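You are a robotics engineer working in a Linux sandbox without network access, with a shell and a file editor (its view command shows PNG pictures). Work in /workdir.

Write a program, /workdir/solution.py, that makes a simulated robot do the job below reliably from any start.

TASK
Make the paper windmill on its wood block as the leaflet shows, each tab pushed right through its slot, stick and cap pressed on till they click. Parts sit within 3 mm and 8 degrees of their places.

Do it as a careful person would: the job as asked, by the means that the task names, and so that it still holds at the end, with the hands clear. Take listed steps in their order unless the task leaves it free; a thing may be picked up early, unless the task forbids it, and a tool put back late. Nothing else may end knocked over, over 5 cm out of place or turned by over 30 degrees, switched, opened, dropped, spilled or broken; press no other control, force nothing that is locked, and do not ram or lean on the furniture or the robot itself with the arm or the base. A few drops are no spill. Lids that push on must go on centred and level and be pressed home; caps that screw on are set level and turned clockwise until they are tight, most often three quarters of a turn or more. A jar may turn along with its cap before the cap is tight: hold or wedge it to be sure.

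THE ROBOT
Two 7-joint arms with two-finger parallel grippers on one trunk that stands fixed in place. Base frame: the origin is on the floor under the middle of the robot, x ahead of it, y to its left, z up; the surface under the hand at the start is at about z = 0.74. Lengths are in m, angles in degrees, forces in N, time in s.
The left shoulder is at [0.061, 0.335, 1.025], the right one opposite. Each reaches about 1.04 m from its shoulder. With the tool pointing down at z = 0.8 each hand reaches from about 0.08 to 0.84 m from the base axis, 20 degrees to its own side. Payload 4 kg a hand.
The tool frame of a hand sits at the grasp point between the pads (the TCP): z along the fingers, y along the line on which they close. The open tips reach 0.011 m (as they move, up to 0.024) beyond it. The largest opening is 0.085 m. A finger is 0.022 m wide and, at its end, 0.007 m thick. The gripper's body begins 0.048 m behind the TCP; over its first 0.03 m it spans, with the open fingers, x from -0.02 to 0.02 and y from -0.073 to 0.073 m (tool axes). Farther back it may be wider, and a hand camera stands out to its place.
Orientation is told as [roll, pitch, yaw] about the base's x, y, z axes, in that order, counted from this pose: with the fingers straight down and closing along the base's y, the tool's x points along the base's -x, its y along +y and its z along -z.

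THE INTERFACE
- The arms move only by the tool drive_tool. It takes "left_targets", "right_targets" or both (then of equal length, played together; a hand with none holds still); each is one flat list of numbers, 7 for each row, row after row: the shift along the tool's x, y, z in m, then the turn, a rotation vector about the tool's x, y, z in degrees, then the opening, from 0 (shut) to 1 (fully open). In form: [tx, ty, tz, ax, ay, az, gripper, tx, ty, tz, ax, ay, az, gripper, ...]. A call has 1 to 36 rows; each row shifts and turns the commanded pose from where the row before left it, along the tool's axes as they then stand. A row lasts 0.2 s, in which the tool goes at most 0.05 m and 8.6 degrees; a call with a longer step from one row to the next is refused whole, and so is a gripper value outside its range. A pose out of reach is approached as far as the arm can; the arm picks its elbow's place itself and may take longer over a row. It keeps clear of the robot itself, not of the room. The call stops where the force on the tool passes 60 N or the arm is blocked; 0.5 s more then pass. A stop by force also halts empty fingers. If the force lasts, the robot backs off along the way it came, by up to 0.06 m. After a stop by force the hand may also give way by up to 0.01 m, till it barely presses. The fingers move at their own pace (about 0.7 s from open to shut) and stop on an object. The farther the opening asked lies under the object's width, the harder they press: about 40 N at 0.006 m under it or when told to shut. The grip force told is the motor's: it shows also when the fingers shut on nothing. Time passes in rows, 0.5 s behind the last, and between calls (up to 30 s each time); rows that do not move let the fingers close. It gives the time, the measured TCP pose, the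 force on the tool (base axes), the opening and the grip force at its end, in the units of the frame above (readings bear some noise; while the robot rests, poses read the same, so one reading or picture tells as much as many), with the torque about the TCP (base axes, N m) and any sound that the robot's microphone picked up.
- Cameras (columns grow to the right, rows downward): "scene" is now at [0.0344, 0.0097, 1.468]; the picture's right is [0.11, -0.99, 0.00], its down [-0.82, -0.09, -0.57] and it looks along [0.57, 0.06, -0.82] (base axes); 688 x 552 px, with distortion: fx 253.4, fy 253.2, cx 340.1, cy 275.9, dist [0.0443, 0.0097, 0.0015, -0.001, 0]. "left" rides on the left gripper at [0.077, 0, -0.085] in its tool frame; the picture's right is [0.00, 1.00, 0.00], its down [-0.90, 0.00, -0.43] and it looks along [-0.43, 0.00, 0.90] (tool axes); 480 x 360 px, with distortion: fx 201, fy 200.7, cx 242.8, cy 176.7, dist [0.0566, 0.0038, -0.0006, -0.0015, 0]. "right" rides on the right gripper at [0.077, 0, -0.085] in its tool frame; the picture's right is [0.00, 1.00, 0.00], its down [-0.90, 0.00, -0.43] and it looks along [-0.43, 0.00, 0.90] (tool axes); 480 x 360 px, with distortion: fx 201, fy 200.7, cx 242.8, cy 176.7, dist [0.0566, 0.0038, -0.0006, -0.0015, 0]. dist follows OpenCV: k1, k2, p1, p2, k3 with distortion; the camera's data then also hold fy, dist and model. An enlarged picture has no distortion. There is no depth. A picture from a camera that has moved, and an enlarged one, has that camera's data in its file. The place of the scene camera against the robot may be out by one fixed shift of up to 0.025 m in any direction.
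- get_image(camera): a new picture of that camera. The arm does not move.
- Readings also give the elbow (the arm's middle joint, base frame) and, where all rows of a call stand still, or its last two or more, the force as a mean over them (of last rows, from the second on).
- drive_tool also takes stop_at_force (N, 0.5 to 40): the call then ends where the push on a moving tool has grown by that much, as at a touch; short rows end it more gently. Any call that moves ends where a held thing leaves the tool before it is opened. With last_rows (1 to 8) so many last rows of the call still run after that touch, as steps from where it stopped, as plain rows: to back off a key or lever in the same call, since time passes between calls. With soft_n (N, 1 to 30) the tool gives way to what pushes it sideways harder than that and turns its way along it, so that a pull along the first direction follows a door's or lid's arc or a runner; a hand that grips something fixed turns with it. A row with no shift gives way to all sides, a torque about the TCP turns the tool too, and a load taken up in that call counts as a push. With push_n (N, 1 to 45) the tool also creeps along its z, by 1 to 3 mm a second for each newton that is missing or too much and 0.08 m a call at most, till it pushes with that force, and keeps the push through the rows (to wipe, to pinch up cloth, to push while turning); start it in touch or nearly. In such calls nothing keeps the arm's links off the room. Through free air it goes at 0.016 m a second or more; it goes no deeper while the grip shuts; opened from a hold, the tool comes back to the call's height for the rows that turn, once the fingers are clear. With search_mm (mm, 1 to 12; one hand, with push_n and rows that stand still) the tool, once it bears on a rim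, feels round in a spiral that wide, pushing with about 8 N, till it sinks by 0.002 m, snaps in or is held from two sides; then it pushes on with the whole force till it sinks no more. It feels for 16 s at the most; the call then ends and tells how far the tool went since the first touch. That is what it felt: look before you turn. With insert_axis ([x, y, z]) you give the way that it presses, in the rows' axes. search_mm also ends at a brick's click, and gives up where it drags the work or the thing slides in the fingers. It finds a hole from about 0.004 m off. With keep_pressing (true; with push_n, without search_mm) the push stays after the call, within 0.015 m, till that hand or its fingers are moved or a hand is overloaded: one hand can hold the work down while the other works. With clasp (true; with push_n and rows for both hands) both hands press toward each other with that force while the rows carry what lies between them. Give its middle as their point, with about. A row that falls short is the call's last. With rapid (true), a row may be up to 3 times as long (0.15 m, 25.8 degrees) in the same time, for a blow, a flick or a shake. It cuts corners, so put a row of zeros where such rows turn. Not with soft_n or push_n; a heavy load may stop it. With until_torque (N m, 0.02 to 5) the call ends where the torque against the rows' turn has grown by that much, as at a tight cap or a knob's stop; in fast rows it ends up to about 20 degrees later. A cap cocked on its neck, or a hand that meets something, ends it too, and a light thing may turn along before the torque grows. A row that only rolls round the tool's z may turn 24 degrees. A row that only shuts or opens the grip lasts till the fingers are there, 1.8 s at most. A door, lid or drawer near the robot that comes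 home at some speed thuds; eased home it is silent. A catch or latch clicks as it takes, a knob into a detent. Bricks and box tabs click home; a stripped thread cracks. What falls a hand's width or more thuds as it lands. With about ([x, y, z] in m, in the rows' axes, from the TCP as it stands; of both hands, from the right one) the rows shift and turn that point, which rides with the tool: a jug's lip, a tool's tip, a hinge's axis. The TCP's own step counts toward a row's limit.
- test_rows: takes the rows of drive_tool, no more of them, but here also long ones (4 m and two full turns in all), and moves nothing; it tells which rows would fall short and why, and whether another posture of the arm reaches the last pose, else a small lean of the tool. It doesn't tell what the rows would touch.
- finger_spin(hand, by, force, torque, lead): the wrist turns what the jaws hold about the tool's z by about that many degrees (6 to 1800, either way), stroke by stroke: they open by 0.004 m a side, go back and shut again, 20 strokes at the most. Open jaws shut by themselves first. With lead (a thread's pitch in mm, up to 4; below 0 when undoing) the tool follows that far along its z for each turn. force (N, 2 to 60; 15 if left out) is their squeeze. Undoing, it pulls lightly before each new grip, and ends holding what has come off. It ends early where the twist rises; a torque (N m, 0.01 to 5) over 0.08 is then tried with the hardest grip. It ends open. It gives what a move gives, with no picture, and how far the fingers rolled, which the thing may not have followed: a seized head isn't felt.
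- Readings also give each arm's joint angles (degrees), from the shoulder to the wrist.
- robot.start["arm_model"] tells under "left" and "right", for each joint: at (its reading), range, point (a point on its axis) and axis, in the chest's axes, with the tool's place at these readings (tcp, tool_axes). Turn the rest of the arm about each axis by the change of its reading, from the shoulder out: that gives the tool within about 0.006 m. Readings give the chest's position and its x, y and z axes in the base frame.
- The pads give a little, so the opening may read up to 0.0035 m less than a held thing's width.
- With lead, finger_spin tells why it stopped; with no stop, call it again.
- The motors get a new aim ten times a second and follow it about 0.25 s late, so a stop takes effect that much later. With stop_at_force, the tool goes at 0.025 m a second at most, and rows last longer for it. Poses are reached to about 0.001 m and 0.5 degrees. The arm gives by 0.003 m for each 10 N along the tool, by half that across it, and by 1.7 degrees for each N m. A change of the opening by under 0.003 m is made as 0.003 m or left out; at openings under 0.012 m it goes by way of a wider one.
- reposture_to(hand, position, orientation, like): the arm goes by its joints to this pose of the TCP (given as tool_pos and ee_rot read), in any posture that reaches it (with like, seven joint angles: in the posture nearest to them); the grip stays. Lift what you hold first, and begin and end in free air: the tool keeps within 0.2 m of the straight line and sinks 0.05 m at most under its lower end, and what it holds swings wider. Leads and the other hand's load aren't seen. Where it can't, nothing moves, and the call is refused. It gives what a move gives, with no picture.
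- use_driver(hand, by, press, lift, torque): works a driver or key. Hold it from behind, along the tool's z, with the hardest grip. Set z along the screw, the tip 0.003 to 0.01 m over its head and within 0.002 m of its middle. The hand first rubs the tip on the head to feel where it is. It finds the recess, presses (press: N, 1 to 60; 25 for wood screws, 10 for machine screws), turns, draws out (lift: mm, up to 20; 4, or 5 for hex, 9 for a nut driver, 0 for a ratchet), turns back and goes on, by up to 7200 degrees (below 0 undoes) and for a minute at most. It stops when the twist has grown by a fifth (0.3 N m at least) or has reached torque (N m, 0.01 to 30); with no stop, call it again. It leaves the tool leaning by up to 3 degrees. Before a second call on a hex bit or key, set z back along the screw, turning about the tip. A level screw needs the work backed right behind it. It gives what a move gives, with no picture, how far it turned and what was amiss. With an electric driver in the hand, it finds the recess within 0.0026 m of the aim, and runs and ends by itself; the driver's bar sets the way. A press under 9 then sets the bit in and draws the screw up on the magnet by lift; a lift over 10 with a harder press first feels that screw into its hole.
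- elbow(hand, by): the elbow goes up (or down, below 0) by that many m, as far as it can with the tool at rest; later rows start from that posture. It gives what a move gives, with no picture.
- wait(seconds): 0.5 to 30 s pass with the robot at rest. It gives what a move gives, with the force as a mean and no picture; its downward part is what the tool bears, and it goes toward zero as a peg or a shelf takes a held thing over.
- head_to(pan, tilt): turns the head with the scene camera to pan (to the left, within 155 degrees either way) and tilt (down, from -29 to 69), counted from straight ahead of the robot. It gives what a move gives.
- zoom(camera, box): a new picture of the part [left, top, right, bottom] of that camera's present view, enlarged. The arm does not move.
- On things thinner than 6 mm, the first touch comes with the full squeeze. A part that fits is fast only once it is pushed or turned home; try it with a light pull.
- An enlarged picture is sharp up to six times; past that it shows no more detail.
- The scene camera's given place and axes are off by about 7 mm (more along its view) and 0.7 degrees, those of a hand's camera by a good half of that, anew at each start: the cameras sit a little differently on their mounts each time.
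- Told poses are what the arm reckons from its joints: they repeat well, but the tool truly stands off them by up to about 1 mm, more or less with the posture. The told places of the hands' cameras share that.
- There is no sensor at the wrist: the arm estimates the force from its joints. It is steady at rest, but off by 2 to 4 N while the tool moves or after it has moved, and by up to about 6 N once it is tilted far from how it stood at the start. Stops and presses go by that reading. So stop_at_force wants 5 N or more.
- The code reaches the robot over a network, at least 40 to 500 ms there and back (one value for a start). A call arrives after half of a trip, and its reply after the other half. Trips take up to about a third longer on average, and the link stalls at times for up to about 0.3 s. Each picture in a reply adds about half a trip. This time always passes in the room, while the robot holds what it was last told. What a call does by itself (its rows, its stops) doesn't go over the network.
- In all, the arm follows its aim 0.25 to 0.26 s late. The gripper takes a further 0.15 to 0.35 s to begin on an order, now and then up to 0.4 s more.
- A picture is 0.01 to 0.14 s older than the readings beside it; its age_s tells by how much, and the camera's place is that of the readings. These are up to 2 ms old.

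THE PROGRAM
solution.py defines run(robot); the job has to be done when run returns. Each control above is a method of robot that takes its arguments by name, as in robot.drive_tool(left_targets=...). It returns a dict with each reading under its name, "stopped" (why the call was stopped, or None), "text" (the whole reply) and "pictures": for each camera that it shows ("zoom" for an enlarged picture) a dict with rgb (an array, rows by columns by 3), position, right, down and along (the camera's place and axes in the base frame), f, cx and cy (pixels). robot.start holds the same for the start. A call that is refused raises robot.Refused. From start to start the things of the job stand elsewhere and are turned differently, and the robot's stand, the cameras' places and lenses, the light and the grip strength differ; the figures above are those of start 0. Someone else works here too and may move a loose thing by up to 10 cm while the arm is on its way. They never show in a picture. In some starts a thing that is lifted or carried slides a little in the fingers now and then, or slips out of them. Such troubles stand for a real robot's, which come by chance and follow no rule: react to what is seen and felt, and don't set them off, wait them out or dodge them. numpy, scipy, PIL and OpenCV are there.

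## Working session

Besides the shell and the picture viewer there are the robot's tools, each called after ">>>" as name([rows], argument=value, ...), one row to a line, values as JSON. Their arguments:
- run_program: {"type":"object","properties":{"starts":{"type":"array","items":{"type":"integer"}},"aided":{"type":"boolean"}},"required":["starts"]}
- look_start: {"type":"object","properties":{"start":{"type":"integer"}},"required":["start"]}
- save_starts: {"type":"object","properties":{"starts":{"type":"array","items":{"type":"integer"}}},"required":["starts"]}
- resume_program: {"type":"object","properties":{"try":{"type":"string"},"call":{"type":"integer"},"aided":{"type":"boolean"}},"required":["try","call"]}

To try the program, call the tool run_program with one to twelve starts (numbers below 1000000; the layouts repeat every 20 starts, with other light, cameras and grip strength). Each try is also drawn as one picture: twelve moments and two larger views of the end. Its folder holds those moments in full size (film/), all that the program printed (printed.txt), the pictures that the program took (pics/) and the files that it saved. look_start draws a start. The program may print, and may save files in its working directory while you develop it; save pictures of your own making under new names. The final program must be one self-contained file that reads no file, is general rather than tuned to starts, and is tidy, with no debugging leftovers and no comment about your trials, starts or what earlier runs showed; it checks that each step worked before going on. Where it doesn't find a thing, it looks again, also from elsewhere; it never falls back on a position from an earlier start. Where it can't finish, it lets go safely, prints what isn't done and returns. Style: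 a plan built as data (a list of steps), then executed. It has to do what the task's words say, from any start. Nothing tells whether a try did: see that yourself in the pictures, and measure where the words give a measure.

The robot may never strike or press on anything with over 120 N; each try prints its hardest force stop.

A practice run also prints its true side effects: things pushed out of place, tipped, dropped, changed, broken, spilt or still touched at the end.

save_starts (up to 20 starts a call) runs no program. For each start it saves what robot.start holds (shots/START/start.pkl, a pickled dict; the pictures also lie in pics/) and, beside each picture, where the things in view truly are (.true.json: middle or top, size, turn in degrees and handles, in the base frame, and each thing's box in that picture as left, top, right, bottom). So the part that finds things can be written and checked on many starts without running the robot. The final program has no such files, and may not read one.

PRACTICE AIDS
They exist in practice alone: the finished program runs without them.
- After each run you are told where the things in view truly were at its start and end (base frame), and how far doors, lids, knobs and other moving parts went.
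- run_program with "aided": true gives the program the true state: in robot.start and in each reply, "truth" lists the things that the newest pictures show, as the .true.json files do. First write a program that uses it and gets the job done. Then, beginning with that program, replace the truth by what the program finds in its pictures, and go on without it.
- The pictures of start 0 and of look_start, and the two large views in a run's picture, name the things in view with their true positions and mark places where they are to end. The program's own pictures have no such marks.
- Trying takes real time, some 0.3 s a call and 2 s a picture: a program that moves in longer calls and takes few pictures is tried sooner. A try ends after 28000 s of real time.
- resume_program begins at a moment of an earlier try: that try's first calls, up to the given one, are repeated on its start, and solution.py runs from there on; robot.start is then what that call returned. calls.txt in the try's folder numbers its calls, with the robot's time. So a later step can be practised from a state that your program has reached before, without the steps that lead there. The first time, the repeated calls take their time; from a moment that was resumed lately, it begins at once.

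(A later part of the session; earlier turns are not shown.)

>>> run_program(starts=[54,55,56,57,58,59,76,77,82,83,89,90], aided=true)

```text
start 54: the program ran to its end; ended at 671 s after 328 calls; force stops 0; side effects: none; picture: runs/043_start54/film.png
truly, at the start (base frame, m): hub bead middle [0.448, 0.195, 0.757], turned 137.0 degrees; hub bead middle [0.383, 0.334, 0.757], turned 121.0 degrees; windmill card middle [0.425, 0.065, 0.776], turned -45.0 degrees; pinned stick middle [0.427, 0.23, 0.781], turned 0.0 degrees; pin cap middle [0.584, 0.35, 0.76], turned -152.0 degrees; windmill card fourth tip middle [0.371, -0.021, 0.776], turned to -0.0 degrees (shut 149.0, open 0.0); windmill card fourth vane middle [0.411, -0.007, 0.776], turned to -0.0 degrees (shut 80.0, open 0.0); windmill card third vane middle [0.353, 0.079, 0.776], turned to -0.0 degrees (shut 80.0, open 0.0); paper windmill board middle [0.425, -0.055, 0.765], turned -90.0 degrees; windmill card first tip middle [0.511, 0.011, 0.776], turned to -0.0 degrees (shut 149.0, open 0.0); windmill card first vane middle [0.497, 0.051, 0.776], turned to -0.0 degrees (shut 80.0, open 0.0); windmill card third tip middle [0.339, 0.119, 0.776], turned to -0.0 degrees (shut 149.0, open 0.0); windmill card second vane middle [0.439, 0.137, 0.776], turned to -0.0 degrees (shut 80.0, open 0.0); windmill card second tip middle [0.479, 0.151, 0.776], turned to -0.0 degrees (shut 149.0, open 0.0); bamboo handle middle [0.425, -0.348, 0.791], turned -90.0 degrees
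truly, at the end (base frame, m): hub bead middle [0.426, -0.175, 0.813], turned -57.0 degrees; windmill card middle [0.425, -0.175, 0.806], turned -46.0 degrees; pinned stick middle [0.425, -0.237, 0.809], turned -90.0 degrees; pin cap middle [0.425, -0.175, 0.829], turned 71.0 degrees; windmill card second vane middle [0.43, -0.114, 0.822], turned to 83.7 degrees (shut 80.0, open 0.0); windmill card second tip middle [0.435, -0.134, 0.826], turned to 146.5 degrees (shut 149.0, open 0.0); windmill card third tip middle [0.384, -0.165, 0.827], turned to 146.8 degrees (shut 149.0, open 0.0); windmill card third vane middle [0.363, -0.17, 0.823], turned to 82.8 degrees (shut 80.0, open 0.0); windmill card first tip middle [0.466, -0.185, 0.827], turned to 146.7 degrees (shut 149.0, open 0.0); paper windmill board middle [0.425, -0.055, 0.765], turned -90.0 degrees; windmill card fourth tip middle [0.415, -0.216, 0.827], turned to 146.2 degrees (shut 149.0, open 0.0); windmill card first vane middle [0.486, -0.18, 0.822], turned to 83.2 degrees (shut 80.0, open 0.0); windmill card fourth vane middle [0.42, -0.236, 0.823], turned to 84.5 degrees (shut 80.0, open 0.0); bamboo handle middle [0.425, -0.349, 0.791], turned -90.0 degrees; paper windmill leaflet middle [0.762, -0.121, 0.873], turned -103.0 degrees
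truly, parts that move: windmill card fourth tip turns from 149 (shut) to 0 (open) degrees: -0 at the start, -0.6 to 154.6 on the way, 146.2 at the end; windmill card fourth vane turns from 80 (shut) to 0 (open) degrees: -0 at the start, -0 to 90.5 on the way, 84.5 at the end; windmill card third vane turns from 80 (shut) to 0 (open) degrees: -0 at the start, -0.1 to 95.7 on the way, 82.8 at the end; windmill card first tip turns from 149 (shut) to 0 (open) degrees: -0 at the start, -0 to 155 on the way, 146.7 at the end; windmill card first vane turns from 80 (shut) to 0 (open) degrees: -0 at the start, -0 to 92.5 on the way, 83.2 at the end; windmill card third tip turns from 149 (shut) to 0 (open) degrees: -0 at the start, -0 to 154.2 on the way, 146.8 at the end; windmill card second vane turns from 80 (shut) to 0 (open) degrees: -0 at the start, -0 to 97.2 on the way, 83.7 at the end; windmill card second tip turns from 149 (shut) to 0 (open) degrees: -0 at the start, -0 to 154.5 on the way, 146.5 at the end
FINISHED

start 55: the program ran to its end; ended at 1133 s after 557 calls; force stops 1, the hardest at 60 N; side effects: none; picture: runs/043_start55/film.png
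truly, at the start (base frame, m): hub bead middle [0.504, 0.248, 0.757], turned -136.0 degrees; hub bead middle [0.321, 0.152, 0.757], turned -20.0 degrees; windmill card middle [0.425, 0.015, 0.776], turned -45.0 degrees; pinned stick middle [0.427, 0.18, 0.781], turned 0.0 degrees; pin cap middle [0.527, 0.299, 0.76], turned 151.0 degrees; windmill card fourth tip middle [0.371, -0.071, 0.776], turned to -0.0 degrees (shut 149.0, open 0.0); windmill card fourth vane middle [0.411, -0.057, 0.776], turned to -0.0 degrees (shut 80.0, open 0.0); windmill card third vane middle [0.353, 0.029, 0.776], turned to -0.0 degrees (shut 80.0, open 0.0); windmill card third tip middle [0.339, 0.069, 0.776], turned to -0.0 degrees (shut 149.0, open 0.0); windmill card first vane middle [0.497, 0.001, 0.776], turned to -0.0 degrees (shut 80.0, open 0.0); windmill card first tip middle [0.511, -0.039, 0.776], turned to -0.0 degrees (shut 149.0, open 0.0); windmill card second vane middle [0.439, 0.087, 0.776], turned to -0.0 degrees (shut 80.0, open 0.0); paper windmill board middle [0.425, -0.105, 0.765], turned -90.0 degrees; windmill card second tip middle [0.479, 0.101, 0.776], turned to -0.0 degrees (shut 149.0, open 0.0); paper windmill leaflet middle [0.74, -0.165, 0.873], turned -85.0 degrees; bamboo handle middle [0.425, -0.398, 0.791], turned -90.0 degrees
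truly, at the end (base frame, m): hub bead middle [0.426, -0.226, 0.813], turned -180.0 degrees; windmill card middle [0.426, -0.226, 0.806], turned -45.0 degrees; pinned stick middle [0.426, -0.288, 0.809], turned -90.0 degrees; pin cap middle [0.426, -0.226, 0.829], turned 12.0 degrees; windmill card second vane middle [0.432, -0.163, 0.822], turned to 76.9 degrees (shut 80.0, open 0.0); windmill card second tip middle [0.438, -0.182, 0.826], turned to 149.0 degrees (shut 149.0, open 0.0); windmill card third tip middle [0.386, -0.216, 0.827], turned to 146.4 degrees (shut 149.0, open 0.0); windmill card third vane middle [0.365, -0.222, 0.823], turned to 84.0 degrees (shut 80.0, open 0.0); windmill card first tip middle [0.469, -0.235, 0.827], turned to 147.5 degrees (shut 149.0, open 0.0); paper windmill board middle [0.425, -0.105, 0.765], turned -90.0 degrees; windmill card fourth tip middle [0.417, -0.267, 0.827], turned to 146.9 degrees (shut 149.0, open 0.0); windmill card first vane middle [0.488, -0.23, 0.822], turned to 80.9 degrees (shut 80.0, open 0.0); windmill card fourth vane middle [0.423, -0.287, 0.823], turned to 82.7 degrees (shut 80.0, open 0.0); bamboo handle middle [0.425, -0.399, 0.791], turned -90.0 degrees; paper windmill leaflet middle [0.74, -0.165, 0.873], turned -85.0 degrees
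truly, parts that move: windmill card fourth tip turns from 149 (shut) to 0 (open) degrees: -0 at the start, -0.1 to 154.2 on the way, 146.9 at the end; windmill card fourth vane turns from 80 (shut) to 0 (open) degrees: -0 at the start, -0 to 90.9 on the way, 82.7 at the end; windmill card third vane turns from 80 (shut) to 0 (open) degrees: -0 at the start, -0.1 to 90.6 on the way, 84 at the end; windmill card third tip turns from 149 (shut) to 0 (open) degrees: -0 at the start, -0 to 154.5 on the way, 146.4 at the end; windmill card first vane turns from 80 (shut) to 0 (open) degrees: -0 at the start, -0 to 91.6 on the way, 80.9 at the end; windmill card first tip turns from 149 (shut) to 0 (open) degrees: -0 at the start, -0 to 154.5 on the way, 147.5 at the end; windmill card second vane turns from 80 (shut) to 0 (open) degrees: -0 at the start, -0 to 90.4 on the way, 76.9 at the end; windmill card second tip turns from 149 (shut) to 0 (open) degrees: -0 at the start, -0 to 154.4 on the way, 149 at the end
Trying to fold vane 2 and push its tab through its slot: the tab has come out of its slot.
   call 312 stopped in row 2 (left hand): the force on the tool passed its limit at 60 N (the readings
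Trying to fold vane 4 and push its tab through its slot: the right hand was stopped on its way: stopped in row 2 (left hand): the force on the tool passed its limit at 60 N (the readings are from after the stop); the commanded pose is now the measured one.
Trying to turn the wheel to stand as on the leaflet: the tab did not go right through its slot.
FINISHED

start 56: the program ran to its end; ended at 672 s after 346 calls; force stops 0; side effects: none; picture: runs/043_start56/film.png
truly, at the start (base frame, m): hub bead middle [0.632, 0.124, 0.757], turned -21.0 degrees; hub bead middle [0.39, 0.177, 0.757], turned 87.0 degrees; windmill card middle [0.525, -0.035, 0.776], turned -45.0 degrees; pinned stick middle [0.527, 0.13, 0.781], turned 0.0 degrees; pin cap middle [0.659, 0.19, 0.76], turned 156.0 degrees; windmill card fourth tip middle [0.471, -0.121, 0.776], turned to -0.0 degrees (shut 149.0, open 0.0); windmill card fourth vane middle [0.511, -0.107, 0.776], turned to -0.0 degrees (shut 80.0, open 0.0); windmill card third vane middle [0.453, -0.021, 0.776], turned to -0.0 degrees (shut 80.0, open 0.0); paper windmill board middle [0.525, -0.155, 0.765], turned -90.0 degrees; windmill card third tip middle [0.439, 0.019, 0.776], turned to -0.0 degrees (shut 149.0, open 0.0); windmill card first tip middle [0.611, -0.089, 0.776], turned to -0.0 degrees (shut 149.0, open 0.0); windmill card first vane middle [0.597, -0.049, 0.776], turned to -0.0 degrees (shut 80.0, open 0.0); windmill card second vane middle [0.539, 0.037, 0.776], turned to -0.0 degrees (shut 80.0, open 0.0); windmill card second tip middle [0.579, 0.052, 0.776], turned to -0.0 degrees (shut 149.0, open 0.0)
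truly, at the end (base frame, m): hub bead middle [0.525, -0.275, 0.813], turned -57.0 degrees; windmill card middle [0.524, -0.275, 0.806], turned -46.0 degrees; pinned stick middle [0.525, -0.337, 0.809], turned -90.0 degrees; pin cap middle [0.525, -0.275, 0.829], turned 90.0 degrees; windmill card second vane middle [0.529, -0.213, 0.822], turned to 83.0 degrees (shut 80.0, open 0.0); windmill card second tip middle [0.534, -0.233, 0.826], turned to 146.8 degrees (shut 149.0, open 0.0); windmill card third tip middle [0.483, -0.265, 0.827], turned to 147.0 degrees (shut 149.0, open 0.0); windmill card third vane middle [0.463, -0.27, 0.823], turned to 82.5 degrees (shut 80.0, open 0.0); windmill card first tip middle [0.566, -0.284, 0.827], turned to 146.9 degrees (shut 149.0, open 0.0); paper windmill board middle [0.525, -0.155, 0.765], turned -90.0 degrees; windmill card fourth tip middle [0.515, -0.316, 0.827], turned to 146.6 degrees (shut 149.0, open 0.0); windmill card first vane middle [0.586, -0.279, 0.822], turned to 82.7 degrees (shut 80.0, open 0.0); windmill card fourth vane middle [0.52, -0.336, 0.823], turned to 83.4 degrees (shut 80.0, open 0.0); bamboo handle middle [0.525, -0.448, 0.791], turned -90.0 degrees; paper windmill leaflet middle [0.862, -0.224, 0.873], turned -75.0 degrees
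truly, parts that move: windmill card fourth tip turns from 149 (shut) to 0 (open) degrees: -0 at the start, -0.3 to 154.4 on the way, 146.6 at the end; windmill card fourth vane turns from 80 (shut) to 0 (open) degrees: -0 at the start, -0 to 92.5 on the way, 83.4 at the end; windmill card third vane turns from 80 (shut) to 0 (open) degrees: -0 at the start, -0.1 to 92.8 on the way, 82.5 at the end; windmill card third tip turns from 149 (shut) to 0 (open) degrees: -0 at the start, -0 to 154.9 on the way, 147 at the end; windmill card first tip turns from 149 (shut) to 0 (open) degrees: -0 at the start, -0 to 154.7 on the way, 146.9 at the end; windmill card first vane turns from 80 (shut) to 0 (open) degrees: -0 at the start, -0.1 to 92.9 on the way, 82.7 at the end; windmill card second vane turns from 80 (shut) to 0 (open) degrees: -0 at the start, -0 to 92.3 on the way, 83 at the end; windmill card second tip turns from 149 (shut) to 0 (open) degrees: -0 at the start, -0 to 154.5 on the way, 146.8 at the end
FINISHED

start 57: the program ran to its end; ended at 710 s after 331 calls; force stops 0; side effects: none; picture: runs/043_start57/film.png
truly, at the start (base frame, m): hub bead middle [0.444, 0.319, 0.757], turned 93.0 degrees; hub bead middle [0.389, 0.257, 0.757], turned -50.0 degrees; windmill card middle [0.525, 0.115, 0.776], turned -45.0 degrees; pinned stick middle [0.527, 0.28, 0.781], turned 0.0 degrees; pin cap middle [0.632, 0.329, 0.76], turned -116.0 degrees; windmill card fourth tip middle [0.471, 0.029, 0.776], turned to -0.0 degrees (shut 149.0, open 0.0); windmill card fourth vane middle [0.511, 0.043, 0.776], turned to -0.0 degrees (shut 80.0, open 0.0); paper windmill board middle [0.525, -0.005, 0.765], turned -90.0 degrees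; windmill card third vane middle [0.453, 0.129, 0.776], turned to -0.0 degrees (shut 80.0, open 0.0); windmill card third tip middle [0.439, 0.169, 0.776], turned to -0.0 degrees (shut 149.0, open 0.0); bamboo handle middle [0.525, -0.298, 0.791], turned -90.0 degrees; windmill card second vane middle [0.539, 0.187, 0.776], turned to -0.0 degrees (shut 80.0, open 0.0); windmill card first tip middle [0.611, 0.061, 0.776], turned to -0.0 degrees (shut 149.0, open 0.0); windmill card second tip middle [0.579, 0.202, 0.776], turned to -0.0 degrees (shut 149.0, open 0.0)
truly, at the end (base frame, m): hub bead middle [0.526, -0.125, 0.813], turned -103.0 degrees; windmill card middle [0.526, -0.125, 0.806], turned -47.0 degrees; pinned stick middle [0.526, -0.187, 0.809], turned -90.0 degrees; pin cap middle [0.526, -0.125, 0.829], turned 180.0 degrees; windmill card second vane middle [0.532, -0.063, 0.822], turned to 81.1 degrees (shut 80.0, open 0.0); windmill card second tip middle [0.537, -0.083, 0.827], turned to 147.5 degrees (shut 149.0, open 0.0); windmill card third tip middle [0.485, -0.114, 0.827], turned to 147.3 degrees (shut 149.0, open 0.0); windmill card third vane middle [0.465, -0.119, 0.822], turned to 81.5 degrees (shut 80.0, open 0.0); paper windmill board middle [0.525, -0.005, 0.765], turned -90.0 degrees; windmill card first tip middle [0.568, -0.137, 0.827], turned to 147.8 degrees (shut 149.0, open 0.0); windmill card fourth tip middle [0.516, -0.166, 0.827], turned to 146.4 degrees (shut 149.0, open 0.0); windmill card first vane middle [0.588, -0.131, 0.823], turned to 80.2 degrees (shut 80.0, open 0.0); windmill card fourth vane middle [0.52, -0.186, 0.823], turned to 84.0 degrees (shut 80.0, open 0.0); bamboo handle middle [0.525, -0.298,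 0.791], turned -90.0 degrees; paper windmill leaflet middle [0.907, -0.08, 0.873], turned -73.0 degrees
truly, parts that move: windmill card fourth tip turns from 149 (shut) to 0 (open) degrees: -0 at the start, -0.3 to 154.5 on the way, 146.4 at the end; windmill card fourth vane turns from 80 (shut) to 0 (open) degrees: -0 at the start, -0 to 91.3 on the way, 84 at the end; windmill card third vane turns from 80 (shut) to 0 (open) degrees: -0 at the start, -0.1 to 92.3 on the way, 81.5 at the end; windmill card third tip turns from 149 (shut) to 0 (open) degrees: -0 at the start, -0 to 154.6 on the way, 147.3 at the end; windmill card second vane turns from 80 (shut) to 0 (open) degrees: -0 at the start, -0.1 to 91 on the way, 81.1 at the end; windmill card first tip turns from 149 (shut) to 0 (open) degrees: -0 at the start, -0 to 155.1 on the way, 147.8 at the end; windmill card second tip turns from 149 (shut) to 0 (open) degrees: -0 at the start, -0 to 154 on the way, 147.5 at the end; windmill card first vane turns from 80 (shut) to 0 (open) degrees: -0 at the start, -0.1 to 91.8 on the way, 80.2 at the end
FINISHED

start 58: the program ran to its end; ended at 799 s after 396 calls; force stops 0; side effects: none; picture: runs/043_start58/film.png
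truly, at the start (base frame, m): hub bead middle [0.422, 0.221, 0.757], turned -46.0 degrees; hub bead middle [0.485, 0.312, 0.757], turned -107.0 degrees; windmill card middle [0.475, 0.015, 0.776], turned -45.0 degrees; pinned stick middle [0.477, 0.18, 0.781], turned 0.0 degrees; pin cap middle [0.595, 0.215, 0.76], turned 158.0 degrees; windmill card fourth vane middle [0.461, -0.057, 0.776], turned to -0.0 degrees (shut 80.0, open 0.0); windmill card fourth tip middle [0.421, -0.071, 0.776], turned to -0.0 degrees (shut 149.0, open 0.0); windmill card first tip middle [0.561, -0.039, 0.776], turned to -0.0 degrees (shut 149.0, open 0.0); windmill card third vane middle [0.403, 0.029, 0.776], turned to -0.0 degrees (shut 80.0, open 0.0); windmill card first vane middle [0.547, 0.001, 0.776], turned to -0.0 degrees (shut 80.0, open 0.0); paper windmill board middle [0.475, -0.105, 0.765], turned -90.0 degrees; windmill card third tip middle [0.389, 0.069, 0.776], turned to -0.0 degrees (shut 149.0, open 0.0); windmill card second vane middle [0.489, 0.087, 0.776], turned to -0.0 degrees (shut 80.0, open 0.0); windmill card second tip middle [0.529, 0.101, 0.776], turned to -0.0 degrees (shut 149.0, open 0.0); paper windmill leaflet middle [0.801, -0.123, 0.873], turned -83.0 degrees; bamboo handle middle [0.475, -0.398, 0.791], turned -90.0 degrees
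truly, at the end (base frame, m): hub bead middle [0.476, -0.225, 0.813], turned 92.0 degrees; windmill card middle [0.475, -0.224, 0.806], turned -46.0 degrees; pinned stick middle [0.476, -0.287, 0.809], turned -90.0 degrees; pin cap middle [0.476, -0.225, 0.829], turned 49.0 degrees; windmill card second vane middle [0.48, -0.163, 0.822], turned to 84.1 degrees (shut 80.0, open 0.0); windmill card second tip middle [0.485, -0.183, 0.826], turned to 146.4 degrees (shut 149.0, open 0.0); windmill card third tip middle [0.434, -0.214, 0.827], turned to 146.6 degrees (shut 149.0, open 0.0); windmill card third vane middle [0.414, -0.219, 0.823], turned to 83.4 degrees (shut 80.0, open 0.0); windmill card first tip middle [0.517, -0.235, 0.827], turned to 147.0 degrees (shut 149.0, open 0.0); paper windmill board middle [0.475, -0.105, 0.765], turned -90.0 degrees; windmill card fourth tip middle [0.465, -0.265, 0.827], turned to 146.5 degrees (shut 149.0, open 0.0); windmill card first vane middle [0.537, -0.23, 0.822], turned to 82.4 degrees (shut 80.0, open 0.0); windmill card fourth vane middle [0.47, -0.285, 0.823], turned to 83.7 degrees (shut 80.0, open 0.0); bamboo handle middle [0.476, -0.398, 0.791], turned -90.0 degrees; paper windmill leaflet middle [0.801, -0.123, 0.873], turned -83.0 degrees
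truly, parts that move: windmill card fourth vane turns from 80 (shut) to 0 (open) degrees: -0 at the start, -0.1 to 95.1 on the way, 83.7 at the end; windmill card fourth tip turns from 149 (shut) to 0 (open) degrees: -0 at the start, -0.5 to 154.6 on the way, 146.5 at the end; windmill card first tip turns from 149 (shut) to 0 (open) degrees: -0 at the start, -0 to 154.1 on the way, 147 at the end; windmill card third vane turns from 80 (shut) to 0 (open) degrees: -0 at the start, -0.1 to 96.7 on the way, 83.4 at the end; windmill card first vane turns from 80 (shut) to 0 (open) degrees: -0 at the start, -0 to 94.8 on the way, 82.4 at the end; windmill card third tip turns from 149 (shut) to 0 (open) degrees: -0 at the start, -0 to 153.8 on the way, 146.6 at the end; windmill card second vane turns from 80 (shut) to 0 (open) degrees: -0 at the start, -0 to 96.3 on the way, 84.1 at the end; windmill card second tip turns from 149 (shut) to 0 (open) degrees: -0 at the start, -0 to 154.4 on the way, 146.4 at the end
FINISHED

start 59: the program ran to its end; ended at 680 s after 347 calls; force stops 2, the hardest at 60 N; side effects: none; picture: runs/043_start59/film.png
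truly, at the start (base frame, m): hub bead middle [0.614, 0.177, 0.757], turned 45.0 degrees; hub bead middle [0.613, 0.354, 0.757], turned -97.0 degrees; windmill card middle [0.475, 0.065, 0.776], turned -45.0 degrees; pinned stick middle [0.477, 0.23, 0.781], turned 0.0 degrees; pin cap middle [0.598, 0.292, 0.76], turned 45.0 degrees; windmill card first tip middle [0.561, 0.011, 0.776], turned to -0.0 degrees (shut 149.0, open 0.0); windmill card fourth vane middle [0.461, -0.007, 0.776], turned to -0.0 degrees (shut 80.0, open 0.0); paper windmill board middle [0.475, -0.055, 0.765], turned -90.0 degrees; windmill card fourth tip middle [0.421, -0.021, 0.776], turned to -0.0 degrees (shut 149.0, open 0.0); windmill card first vane middle [0.547, 0.051, 0.776], turned to -0.0 degrees (shut 80.0, open 0.0); windmill card third vane middle [0.403, 0.079, 0.776], turned to -0.0 degrees (shut 80.0, open 0.0); windmill card second vane middle [0.489, 0.137, 0.776], turned to -0.0 degrees (shut 80.0, open 0.0); windmill card second tip middle [0.529, 0.151, 0.776], turned to -0.0 degrees (shut 149.0, open 0.0); bamboo handle middle [0.475, -0.348, 0.791], turned -90.0 degrees; windmill card third tip middle [0.389, 0.119, 0.776], turned to -0.0 degrees (shut 149.0, open 0.0); paper windmill leaflet middle [0.853, -0.152, 0.873], turned -96.0 degrees
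truly, at the end (base frame, m): hub bead middle [0.475, -0.176, 0.813], turned 137.0 degrees; windmill card middle [0.475, -0.175, 0.806], turned -45.0 degrees; pinned stick middle [0.475, -0.238, 0.809], turned -90.0 degrees; pin cap middle [0.475, -0.176, 0.83], turned -80.0 degrees; windmill card second vane middle [0.479, -0.114, 0.823], turned to 83.3 degrees (shut 80.0, open 0.0); windmill card second tip middle [0.485, -0.134, 0.827], turned to 146.7 degrees (shut 149.0, open 0.0); windmill card third tip middle [0.434, -0.166, 0.827], turned to 146.6 degrees (shut 149.0, open 0.0); windmill card third vane middle [0.414, -0.171, 0.822], turned to 83.5 degrees (shut 80.0, open 0.0); windmill card first tip middle [0.517, -0.185, 0.827], turned to 146.8 degrees (shut 149.0, open 0.0); paper windmill board middle [0.475, -0.055, 0.765], turned -90.0 degrees; windmill card fourth tip middle [0.466, -0.216, 0.827], turned to 146.4 degrees (shut 149.0, open 0.0); windmill card first vane middle [0.537, -0.179, 0.823], turned to 82.9 degrees (shut 80.0, open 0.0); windmill card fourth vane middle [0.471, -0.236, 0.823], turned to 84.1 degrees (shut 80.0, open 0.0); bamboo handle middle [0.475, -0.349, 0.791], turned -90.0 degrees; paper windmill leaflet middle [0.853, -0.152, 0.873], turned -96.0 degrees
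truly, parts that move: windmill card first tip turns from 149 (shut) to 0 (open) degrees: -0 at the start, -0 to 154.6 on the way, 146.8 at the end; windmill card fourth vane turns from 80 (shut) to 0 (open) degrees: -0 at the start, -0 to 92.6 on the way, 84.1 at the end; windmill card fourth tip turns from 149 (shut) to 0 (open) degrees: -0 at the start, -0.1 to 154 on the way, 146.4 at the end; windmill card first vane turns from 80 (shut) to 0 (open) degrees: -0 at the start, -0 to 93.3 on the way, 82.9 at the end; windmill card third vane turns from 80 (shut) to 0 (open) degrees: -0 at the start, -0.1 to 96.2 on the way, 83.5 at the end; windmill card second vane turns from 80 (shut) to 0 (open) degrees: -0 at the start, -0.1 to 95.1 on the way, 83.3 at the end; windmill card second tip turns from 149 (shut) to 0 (open) degrees: -0 at the start, -0 to 153.9 on the way, 146.7 at the end; windmill card third tip turns from 149 (shut) to 0 (open) degrees: -0 at the start, -0 to 154 on the way, 146.6 at the end
   call 131 stopped in row 8 (left hand): the force on the tool passed its limit at 60 N (the readings
Trying to fold vane 1 and push its tab through its slot: the left hand did not get the card pressed down.
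   call 150 stopped in row 14 (left hand): the force on the tool passed its limit at 60 N (the reading
Trying to fold vane 1 and push its tab through its slot: the right hand was stopped on its way: stopped in row 14 (left hand): the force on the tool passed its limit at 60 N (the readings are from after the stop); the commanded pose is now the measured one.
FINISHED

start 76: the program ran to its end; ended at 635 s after 324 calls; force stops 0; side effects: none; picture: runs/043_start76/film.png
truly, at the start (base frame, m): hub bead middle [0.632, 0.124, 0.757], turned -21.0 degrees; hub bead middle [0.39, 0.177, 0.757], turned 87.0 degrees; windmill card middle [0.525, -0.035, 0.776], turned -45.0 degrees; pinned stick middle [0.527, 0.13, 0.781], turned 0.0 degrees; pin cap middle [0.659, 0.19, 0.76], turned 156.0 degrees; windmill card fourth tip middle [0.471, -0.121, 0.776], turned to -0.0 degrees (shut 149.0, open 0.0); windmill card fourth vane middle [0.511, -0.107, 0.776], turned to -0.0 degrees (shut 80.0, open 0.0); windmill card third vane middle [0.453, -0.021, 0.776], turned to -0.0 degrees (shut 80.0, open 0.0); windmill card third tip middle [0.439, 0.019, 0.776], turned to -0.0 degrees (shut 149.0, open 0.0); paper windmill board middle [0.525, -0.155, 0.765], turned -90.0 degrees; windmill card first vane middle [0.597, -0.049, 0.776], turned to -0.0 degrees (shut 80.0, open 0.0); windmill card first tip middle [0.611, -0.089, 0.776], turned to -0.0 degrees (shut 149.0, open 0.0); windmill card second vane middle [0.539, 0.037, 0.776], turned to -0.0 degrees (shut 80.0, open 0.0); windmill card second tip middle [0.579, 0.051, 0.776], turned to -0.0 degrees (shut 149.0, open 0.0); bamboo handle middle [0.525, -0.448, 0.791], turned -90.0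 degrees
truly, at the end (base frame, m): hub bead middle [0.526, -0.275, 0.813], turned -59.0 degrees; windmill card middle [0.525, -0.274, 0.806], turned -44.0 degrees; pinned stick middle [0.525, -0.337, 0.809], turned -90.0 degrees; pin cap middle [0.526, -0.275, 0.829], turned 90.0 degrees; windmill card second vane middle [0.528, -0.213, 0.822], turned to 83.2 degrees (shut 80.0, open 0.0); windmill card second tip middle [0.534, -0.233, 0.826], turned to 146.7 degrees (shut 149.0, open 0.0); windmill card third tip middle [0.483, -0.265, 0.827], turned to 147.2 degrees (shut 149.0, open 0.0); windmill card third vane middle [0.463, -0.271, 0.823], turned to 81.8 degrees (shut 80.0, open 0.0); windmill card first tip middle [0.567, -0.283, 0.827], turned to 147.2 degrees (shut 149.0, open 0.0); paper windmill board middle [0.525, -0.155, 0.765], turned -90.0 degrees; windmill card first vane middle [0.587, -0.278, 0.822], turned to 81.9 degrees (shut 80.0, open 0.0); windmill card fourth tip middle [0.516, -0.316, 0.827], turned to 146.8 degrees (shut 149.0, open 0.0); windmill card fourth vane middle [0.522, -0.336, 0.823], turned to 83.0 degrees (shut 80.0, open 0.0); bamboo handle middle [0.525, -0.448, 0.791], turned -90.0 degrees; paper windmill leaflet middle [0.862, -0.224, 0.873], turned -75.0 degrees
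truly, parts that move: windmill card fourth tip turns from 149 (shut) to 0 (open) degrees: -0 at the start, -0.6 to 154.8 on the way, 146.8 at the end; windmill card fourth vane turns from 80 (shut) to 0 (open) degrees: -0 at the start, -0 to 93.3 on the way, 83 at the end; windmill card third vane turns from 80 (shut) to 0 (open) degrees: -0 at the start, -0.2 to 92.7 on the way, 81.8 at the end; windmill card third tip turns from 149 (shut) to 0 (open) degrees: -0 at the start, -0 to 154.4 on the way, 147.2 at the end; windmill card first vane turns from 80 (shut) to 0 (open) degrees: -0 at the start, -0 to 91.8 on the way, 81.9 at the end; windmill card first tip turns from 149 (shut) to 0 (open) degrees: -0 at the start, -0 to 154.8 on the way, 147.2 at the end; windmill card second vane turns from 80 (shut) to 0 (open) degrees: -0 at the start, -0 to 90.6 on the way, 83.2 at the end; windmill card second tip turns from 149 (shut) to 0 (open) degrees: -0 at the start, -0 to 154.5 on the way, 146.7 at the end
FINISHED

start 77: the program ran to its end; ended at 994 s after 471 calls; force stops 1, the hardest at 60 N; side effects: none; picture: runs/043_start77/film.png
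truly, at the start (base frame, m): hub bead middle [0.444, 0.319, 0.757], turned 93.0 degrees; hub bead middle [0.389, 0.257, 0.757], turned -50.0 degrees; windmill card middle [0.525, 0.115, 0.776], turned -45.0 degrees; pinned stick middle [0.527, 0.28, 0.781], turned 0.0 degrees; pin cap middle [0.632, 0.329, 0.76], turned -116.0 degrees; windmill card fourth tip middle [0.471, 0.029, 0.776], turned to -0.0 degrees (shut 149.0, open 0.0); windmill card fourth vane middle [0.511, 0.043, 0.776], turned to -0.0 degrees (shut 80.0, open 0.0); paper windmill board middle [0.525, -0.005, 0.765], turned -90.0 degrees; windmill card third vane middle [0.453, 0.129, 0.776], turned to -0.0 degrees (shut 80.0, open 0.0); windmill card first tip middle [0.611, 0.061, 0.776], turned to -0.0 degrees (shut 149.0, open 0.0); bamboo handle middle [0.525, -0.298, 0.791], turned -90.0 degrees; windmill card first vane middle [0.597, 0.101, 0.776], turned to -0.0 degrees (shut 80.0, open 0.0); windmill card third tip middle [0.439, 0.169, 0.776], turned to -0.0 degrees (shut 149.0, open 0.0); windmill card second vane middle [0.539, 0.187, 0.776], turned to -0.0 degrees (shut 80.0, open 0.0); windmill card second tip middle [0.579, 0.202, 0.776], turned to -0.0 degrees (shut 149.0, open 0.0)
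truly, at the end (base frame, m): hub bead middle [0.526, -0.125, 0.813], turned -103.0 degrees; windmill card middle [0.526, -0.126, 0.806], turned -45.0 degrees; pinned stick middle [0.525, -0.187, 0.809], turned -90.0 degrees; pin cap middle [0.525, -0.125, 0.829], turned 178.0 degrees; windmill card second vane middle [0.53, -0.064, 0.822], turned to 81.3 degrees (shut 80.0, open 0.0); windmill card second tip middle [0.536, -0.084, 0.827], turned to 147.4 degrees (shut 149.0, open 0.0); windmill card third tip middle [0.484, -0.116, 0.827], turned to 147.1 degrees (shut 149.0, open 0.0); windmill card third vane middle [0.464, -0.121, 0.823], turned to 82.2 degrees (shut 80.0, open 0.0); windmill card first tip middle [0.568, -0.136, 0.827], turned to 147.9 degrees (shut 149.0, open 0.0); paper windmill board middle [0.525, -0.005, 0.765], turned -90.0 degrees; windmill card fourth tip middle [0.517, -0.166, 0.827], turned to 146.4 degrees (shut 149.0, open 0.0); windmill card first vane middle [0.588, -0.13, 0.822], turned to 80.1 degrees (shut 80.0, open 0.0); windmill card fourth vane middle [0.522, -0.187, 0.823], turned to 84.0 degrees (shut 80.0, open 0.0); bamboo handle middle [0.525, -0.298, 0.791], turned -90.0 degrees; paper windmill leaflet middle [0.907, -0.08, 0.873], turned -73.0 degrees
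truly, parts that move: windmill card fourth tip turns from 149 (shut) to 0 (open) degrees: -0 at the start, -0.7 to 154.4 on the way, 146.4 at the end; windmill card fourth vane turns from 80 (shut) to 0 (open) degrees: -0 at the start, -0.2 to 92.5 on the way, 84 at the end; windmill card third vane turns from 80 (shut) to 0 (open) degrees: -0 at the start, -0.1 to 93.4 on the way, 82.2 at the end; windmill card first tip turns from 149 (shut) to 0 (open) degrees: -0 at the start, -0 to 154.2 on the way, 147.9 at the end; windmill card first vane turns from 80 (shut) to 0 (open) degrees: -0 at the start, -0 to 93.9 on the way, 80.1 at the end; windmill card third tip turns from 149 (shut) to 0 (open) degrees: -0 at the start, -0 to 153.9 on the way, 147.1 at the end; windmill card second vane turns from 80 (shut) to 0 (open) degrees: -0 at the start, -0 to 94.9 on the way, 81.3 at the end; windmill card second tip turns from 149 (shut) to 0 (open) degrees: -0 at the start, -0 to 153.9 on the way, 147.4 at the end
Trying to fold vane 2 and push its tab through its slot: the tab has come out of its slot.
Trying to fold vane 2 and push its tab through its slot: the tab has come out of its slot.
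Trying to fold vane 4 and push its tab through its slot: the tab has come out of its slot.
Trying to fold vane 4 and push its tab through its slot: the tab has come out of its slot.
   call 369 stopped in row 7 (left hand): the force on the tool passed its limit at 60 N (the readings
Trying to fold vane 4 and push its tab through its slot: the left hand did not get the card pressed down.
FINISHED

start 82: the program ran to its end; ended at 730 s after 322 calls; force stops 1, the hardest at 60 N; side effects: none; picture: runs/043_start82/film.png
truly, at the start (base frame, m): hub bead middle [0.635, 0.386, 0.757], turned 134.0 degrees; hub bead middle [0.579, 0.26, 0.757], turned 127.0 degrees; windmill card middle [0.475, 0.115, 0.776], turned -45.0 degrees; pinned stick middle [0.477, 0.28, 0.781], turned 0.0 degrees; pin cap middle [0.56, 0.339, 0.76], turned 87.0 degrees; windmill card fourth tip middle [0.421, 0.029, 0.776], turned to -0.0 degrees (shut 149.0, open 0.0); windmill card fourth vane middle [0.461, 0.043, 0.776], turned to -0.0 degrees (shut 80.0, open 0.0); windmill card third vane middle [0.403, 0.129, 0.776], turned to -0.0 degrees (shut 80.0, open 0.0); windmill card third tip middle [0.389, 0.169, 0.776], turned to -0.0 degrees (shut 149.0, open 0.0); paper windmill board middle [0.475, -0.005, 0.765], turned -90.0 degrees; windmill card first tip middle [0.561, 0.061, 0.776], turned to -0.0 degrees (shut 149.0, open 0.0); windmill card first vane middle [0.547, 0.101, 0.776], turned to -0.0 degrees (shut 80.0, open 0.0); windmill card second vane middle [0.489, 0.187, 0.776], turned to -0.0 degrees (shut 80.0, open 0.0); windmill card second tip middle [0.529, 0.201, 0.776], turned to -0.0 degrees (shut 149.0, open 0.0); bamboo handle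 middle [0.475, -0.298, 0.791], turned -90.0 degrees
truly, at the end (base frame, m): hub bead middle [0.476, -0.125, 0.813], turned -6.0 degrees; windmill card middle [0.475, -0.125, 0.806], turned -46.0 degrees; pinned stick middle [0.476, -0.188, 0.809], turned -90.0 degrees; pin cap middle [0.476, -0.125, 0.829], turned -52.0 degrees; windmill card second vane middle [0.48, -0.064, 0.822], turned to 83.2 degrees (shut 80.0, open 0.0); windmill card second tip middle [0.485, -0.084, 0.826], turned to 146.7 degrees (shut 149.0, open 0.0); windmill card third tip middle [0.434, -0.115, 0.827], turned to 146.5 degrees (shut 149.0, open 0.0); windmill card third vane middle [0.414, -0.12, 0.823], turned to 83.6 degrees (shut 80.0, open 0.0); windmill card first tip middle [0.517, -0.135, 0.827], turned to 146.9 degrees (shut 149.0, open 0.0); paper windmill board middle [0.475, -0.005, 0.765], turned -90.0 degrees; windmill card fourth tip middle [0.466, -0.166, 0.827], turned to 146.4 degrees (shut 149.0, open 0.0); windmill card first vane middle [0.537, -0.13, 0.822], turned to 82.7 degrees (shut 80.0, open 0.0); windmill card fourth vane middle [0.471, -0.186, 0.823], turned to 84.0 degrees (shut 80.0, open 0.0); bamboo handle middle [0.475, -0.299, 0.791], turned -90.0 degrees; paper windmill leaflet middle [0.853, -0.068, 0.873], turned -88.0 degrees
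truly, parts that move: windmill card fourth tip turns from 149 (shut) to 0 (open) degrees: -0 at the start, -1.4 to 154.8 on the way, 146.4 at the end; windmill card fourth vane turns from 80 (shut) to 0 (open) degrees: -0 at the start, -0.5 to 92.1 on the way, 84 at the end; windmill card third vane turns from 80 (shut) to 0 (open) degrees: -0 at the start, -0.2 to 93.8 on the way, 83.6 at the end; windmill card third tip turns from 149 (shut) to 0 (open) degrees: -0 at the start, -0 to 154.6 on the way, 146.5 at the end; windmill card first tip turns from 149 (shut) to 0 (open) degrees: -0 at the start, -0 to 154.8 on the way, 146.9 at the end; windmill card first vane turns from 80 (shut) to 0 (open) degrees: -0 at the start, -0.1 to 96.5 on the way, 82.7 at the end; windmill card second vane turns from 80 (shut) to 0 (open) degrees: -0 at the start, -0.1 to 96.1 on the way, 83.2 at the end; windmill card second tip turns from 149 (shut) to 0 (open) degrees: -0 at the start, -0 to 154.4 on the way, 146.7 at the end
   call 129 stopped in row 2 (left hand): the held thing left the tool; the commanded pose is now the 
   call 171 stopped in row 4 (left hand): the force on the tool passed its limit at 60 N (the readings
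Trying to fold vane 2 and push its tab through its slot: the right hand was stopped on its way: stopped in row 4 (left hand): the force on the tool passed its limit at 60 N (the readings are from after the stop); the commanded pose is now the measured one.
FINISHED

start 83: the program ran to its end; ended at 987 s after 454 calls; force stops 0; side effects: none; picture: runs/043_start83/film.png
truly, at the start (base frame, m): hub bead middle [0.641, 0.412, 0.757], turned 18.0 degrees; hub bead middle [0.532, 0.241, 0.757], turned -145.0 degrees; windmill card middle [0.525, 0.115, 0.776], turned -45.0 degrees; pinned stick middle [0.527, 0.28, 0.781], turned 0.0 degrees; pin cap middle [0.644, 0.316, 0.76], turned 110.0 degrees; windmill card fourth tip middle [0.471, 0.029, 0.776], turned to -0.0 degrees (shut 149.0, open 0.0); windmill card fourth vane middle [0.511, 0.043, 0.776], turned to -0.0 degrees (shut 80.0, open 0.0); paper windmill board middle [0.525, -0.005, 0.765], turned -90.0 degrees; windmill card third vane middle [0.453, 0.129, 0.776], turned to -0.0 degrees (shut 80.0, open 0.0); windmill card first tip middle [0.611, 0.061, 0.776], turned to -0.0 degrees (shut 149.0, open 0.0); windmill card first vane middle [0.597, 0.101, 0.776], turned to -0.0 degrees (shut 80.0, open 0.0); bamboo handle middle [0.525, -0.298, 0.791], turned -90.0 degrees; windmill card second vane middle [0.539, 0.187, 0.776], turned to -0.0 degrees (shut 80.0, open 0.0); windmill card second tip middle [0.579, 0.202, 0.776], turned to -0.0 degrees (shut 149.0, open 0.0); windmill card third tip middle [0.439, 0.169, 0.776], turned to -0.0 degrees (shut 149.0, open 0.0)
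truly, at the end (base frame, m): hub bead middle [0.526, -0.125, 0.813], turned -102.0 degrees; windmill card middle [0.526, -0.125, 0.806], turned -45.0 degrees; pinned stick middle [0.526, -0.187, 0.809], turned -90.0 degrees; pin cap middle [0.526, -0.125, 0.83], turned -54.0 degrees; windmill card second vane middle [0.529, -0.063, 0.823], turned to 83.9 degrees (shut 80.0, open 0.0); windmill card second tip middle [0.535, -0.084, 0.827], turned to 146.4 degrees (shut 149.0, open 0.0); windmill card third tip middle [0.485, -0.116, 0.827], turned to 146.8 degrees (shut 149.0, open 0.0); windmill card third vane middle [0.465, -0.121, 0.822], turned to 82.9 degrees (shut 80.0, open 0.0); windmill card first tip middle [0.568, -0.135, 0.827], turned to 147.8 degrees (shut 149.0, open 0.0); paper windmill board middle [0.525, -0.005, 0.765], turned -90.0 degrees; windmill card fourth tip middle [0.517, -0.166, 0.827], turned to 146.6 degrees (shut 149.0, open 0.0); windmill card first vane middle [0.588, -0.129, 0.823], turned to 80.2 degrees (shut 80.0, open 0.0); windmill card fourth vane middle [0.523, -0.186, 0.823], turned to 83.5 degrees (shut 80.0, open 0.0); bamboo handle middle [0.525, -0.298, 0.791], turned -90.0 degrees; paper windmill leaflet middle [0.885, -0.106, 0.873], turned -78.0 degrees
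truly, parts that move: windmill card fourth tip turns from 149 (shut) to 0 (open) degrees: -0 at the start, -1 to 154.6 on the way, 146.6 at the end; windmill card fourth vane turns from 80 (shut) to 0 (open) degrees: -0 at the start, -0.9 to 90.8 on the way, 83.5 at the end; windmill card third vane turns from 80 (shut) to 0 (open) degrees: -0 at the start, -0.3 to 94.1 on the way, 82.9 at the end; windmill card first tip turns from 149 (shut) to 0 (open) degrees: -0 at the start, -0 to 154.7 on the way, 147.8 at the end; windmill card first vane turns from 80 (shut) to 0 (open) degrees: -0 at the start, -0.1 to 91.1 on the way, 80.2 at the end; windmill card second vane turns from 80 (shut) to 0 (open) degrees: -0 at the start, -0 to 90.5 on the way, 83.9 at the end; windmill card second tip turns from 149 (shut) to 0 (open) degrees: -0 at the start, -0 to 154.4 on the way, 146.4 at the end; windmill card third tip turns from 149 (shut) to 0 (open) degrees: -0 at the start, -0 to 154.3 on the way, 146.8 at the end
Trying to fold vane 2 and push its tab through its slot: the tab did not go right through its slot.
Trying to fold vane 4 and push its tab through its slot: the tab has come out of its slot.
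Trying to put the cap on the pin: the cap was not found.
FINISHED

start 89: the program ran to its end; ended at 678 s after 350 calls; force stops 0; side effects: none; picture: runs/043_start89/film.png
truly, at the start (base frame, m): hub bead middle [0.388, 0.231, 0.757], turned 89.0 degrees; hub bead middle [0.608, 0.297, 0.757], turned -152.0 degrees; windmill card middle [0.475, 0.015, 0.776], turned -45.0 degrees; pinned stick middle [0.477, 0.18, 0.781], turned 0.0 degrees; pin cap middle [0.615, 0.222, 0.76], turned 46.0 degrees; windmill card fourth vane middle [0.461, -0.057, 0.776], turned to -0.0 degrees (shut 80.0, open 0.0); windmill card first tip middle [0.561, -0.039, 0.776], turned to -0.0 degrees (shut 149.0, open 0.0); paper windmill board middle [0.475, -0.105, 0.765], turned -90.0 degrees; windmill card fourth tip middle [0.421, -0.071, 0.776], turned to -0.0 degrees (shut 149.0, open 0.0); windmill card first vane middle [0.547, 0.001, 0.776], turned to -0.0 degrees (shut 80.0, open 0.0); windmill card third vane middle [0.403, 0.029, 0.776], turned to -0.0 degrees (shut 80.0, open 0.0); bamboo handle middle [0.475, -0.398, 0.791], turned -90.0 degrees; windmill card second vane middle [0.489, 0.087, 0.776], turned to -0.0 degrees (shut 80.0, open 0.0); windmill card second tip middle [0.529, 0.102, 0.776], turned to -0.0 degrees (shut 149.0, open 0.0); windmill card third tip middle [0.389, 0.069, 0.776], turned to -0.0 degrees (shut 149.0, open 0.0); paper windmill leaflet middle [0.828, -0.212, 0.873], turned -108.0 degrees
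truly, at the end (base frame, m): hub bead middle [0.475, -0.225, 0.813], turned -79.0 degrees; windmill card middle [0.475, -0.225, 0.806], turned -45.0 degrees; pinned stick middle [0.475, -0.287, 0.809], turned -90.0 degrees; pin cap middle [0.476, -0.225, 0.829], turned -65.0 degrees; windmill card second vane middle [0.479, -0.164, 0.822], turned to 83.2 degrees (shut 80.0, open 0.0); windmill card second tip middle [0.485, -0.184, 0.826], turned to 146.7 degrees (shut 149.0, open 0.0); windmill card third tip middle [0.434, -0.216, 0.827], turned to 147.2 degrees (shut 149.0, open 0.0); windmill card third vane middle [0.414, -0.221, 0.823], turned to 82.0 degrees (shut 80.0, open 0.0); windmill card first tip middle [0.517, -0.234, 0.827], turned to 146.9 degrees (shut 149.0, open 0.0); paper windmill board middle [0.475, -0.105, 0.765], turned -90.0 degrees; windmill card fourth tip middle [0.467, -0.266, 0.827], turned to 146.4 degrees (shut 149.0, open 0.0); windmill card first vane middle [0.537, -0.229, 0.822], turned to 82.7 degrees (shut 80.0, open 0.0); windmill card fourth vane middle [0.472, -0.286, 0.823], turned to 84.0 degrees (shut 80.0, open 0.0); bamboo handle middle [0.475, -0.399, 0.791], turned -90.0 degrees; paper windmill leaflet middle [0.828, -0.212, 0.873], turned -108.0 degrees
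truly, parts that move: windmill card fourth vane turns from 80 (shut) to 0 (open) degrees: -0 at the start, -0.3 to 92 on the way, 84 at the end; windmill card first tip turns from 149 (shut) to 0 (open) degrees: -0 at the start, -0 to 154.6 on the way, 146.9 at the end; windmill card fourth tip turns from 149 (shut) to 0 (open) degrees: -0 at the start, -0.1 to 154.8 on the way, 146.4 at the end; windmill card first vane turns from 80 (shut) to 0 (open) degrees: -0 at the start, -0.1 to 91.7 on the way, 82.7 at the end; windmill card third vane turns from 80 (shut) to 0 (open) degrees: -0 at the start, -0.1 to 92.5 on the way, 82 at the end; windmill card second vane turns from 80 (shut) to 0 (open) degrees: -0 at the start, -0.1 to 93.6 on the way, 83.2 at the end; windmill card second tip turns from 149 (shut) to 0 (open) degrees: -0 at the start, -0 to 154.6 on the way, 146.7 at the end; windmill card third tip turns from 149 (shut) to 0 (open) degrees: -0 at the start, -0 to 154.6 on the way, 147.2 at the end
FINISHED

start 90: the program ran to its end; ended at 898 s after 404 calls; force stops 1, the hardest at 60 N; side effects: none; picture: runs/043_start90/film.png
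truly, at the start (base frame, m): hub bead middle [0.468, 0.257, 0.757], turned -121.0 degrees; hub bead middle [0.547, 0.285, 0.757], turned -8.0 degrees; windmill card middle [0.425, 0.015, 0.776], turned -45.0 degrees; pinned stick middle [0.427, 0.18, 0.781], turned 0.0 degrees; pin cap middle [0.559, 0.233, 0.76], turned 105.0 degrees; windmill card fourth vane middle [0.411, -0.057, 0.776], turned to -0.0 degrees (shut 80.0, open 0.0); windmill card fourth tip middle [0.371, -0.071, 0.776], turned to -0.0 degrees (shut 149.0, open 0.0); windmill card first tip middle [0.511, -0.039, 0.776], turned to -0.0 degrees (shut 149.0, open 0.0); windmill card first vane middle [0.497, 0.001, 0.776], turned to -0.0 degrees (shut 80.0, open 0.0); paper windmill board middle [0.425, -0.105, 0.765], turned -90.0 degrees; windmill card third vane middle [0.353, 0.029, 0.776], turned to -0.0 degrees (shut 80.0, open 0.0); windmill card second vane middle [0.439, 0.087, 0.776], turned to -0.0 degrees (shut 80.0, open 0.0); windmill card second tip middle [0.479, 0.102, 0.776], turned to -0.0 degrees (shut 149.0, open 0.0); windmill card third tip middle [0.339, 0.069, 0.776], turned to -0.0 degrees (shut 149.0, open 0.0); bamboo handle middle [0.425, -0.398, 0.791], turned -90.0 degrees; paper windmill leaflet middle [0.807, -0.18, 0.873], turned -80.0 degrees
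truly, at the end (base frame, m): hub bead middle [0.425, -0.225, 0.813], turned 78.0 degrees; windmill card middle [0.425, -0.224, 0.806], turned -45.0 degrees; pinned stick middle [0.425, -0.287, 0.809], turned -90.0 degrees; pin cap middle [0.425, -0.225, 0.829], turned -20.0 degrees; windmill card second vane middle [0.428, -0.163, 0.822], turned to 84.0 degrees (shut 80.0, open 0.0); windmill card second tip middle [0.434, -0.183, 0.826], turned to 146.4 degrees (shut 149.0, open 0.0); windmill card third tip middle [0.384, -0.215, 0.827], turned to 146.7 degrees (shut 149.0, open 0.0); windmill card third vane middle [0.364, -0.22, 0.823], turned to 83.2 degrees (shut 80.0, open 0.0); windmill card first tip middle [0.467, -0.234, 0.827], turned to 147.1 degrees (shut 149.0, open 0.0); paper windmill board middle [0.425, -0.105, 0.765], turned -90.0 degrees; windmill card fourth tip middle [0.416, -0.265, 0.827], turned to 146.5 degrees (shut 149.0, open 0.0); windmill card first vane middle [0.486, -0.228, 0.822], turned to 82.1 degrees (shut 80.0, open 0.0); windmill card fourth vane middle [0.421, -0.285, 0.823], turned to 83.6 degrees (shut 80.0, open 0.0); bamboo handle middle [0.425, -0.398, 0.791], turned -90.0 degrees; paper windmill leaflet middle [0.807, -0.18, 0.873], turned -80.0 degrees
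truly, parts that move: windmill card fourth vane turns from 80 (shut) to 0 (open) degrees: -0 at the start, -0.2 to 94.1 on the way, 83.6 at the end; windmill card fourth tip turns from 149 (shut) to 0 (open) degrees: -0 at the start, -0.5 to 154.8 on the way, 146.5 at the end; windmill card first tip turns from 149 (shut) to 0 (open) degrees: -0 at the start, -0 to 155.1 on the way, 147.1 at the end; windmill card first vane turns from 80 (shut) to 0 (open) degrees: -0 at the start, -0.1 to 95 on the way, 82.1 at the end; windmill card third vane turns from 80 (shut) to 0 (open) degrees: -0 at the start, -0.1 to 96.6 on the way, 83.2 at the end; windmill card second vane turns from 80 (shut) to 0 (open) degrees: -0 at the start, -0.1 to 92.5 on the way, 84 at the end; windmill card second tip turns from 149 (shut) to 0 (open) degrees: -0 at the start, -0 to 154.7 on the way, 146.4 at the end; windmill card third tip turns from 149 (shut) to 0 (open) degrees: -0 at the start, -0.4 to 154.5 on the way, 146.7 at the end
   call 262 stopped in row 12 (left hand): the force on the tool passed its limit at 60 N (the reading
Trying to fold vane 4 and push its tab through its slot: the right hand was stopped on its way: stopped in row 12 (left hand): the force on the tool passed its limit at 60 N (the readings are from after the stop); the commanded pose is now the measured one.
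FINISHED
```

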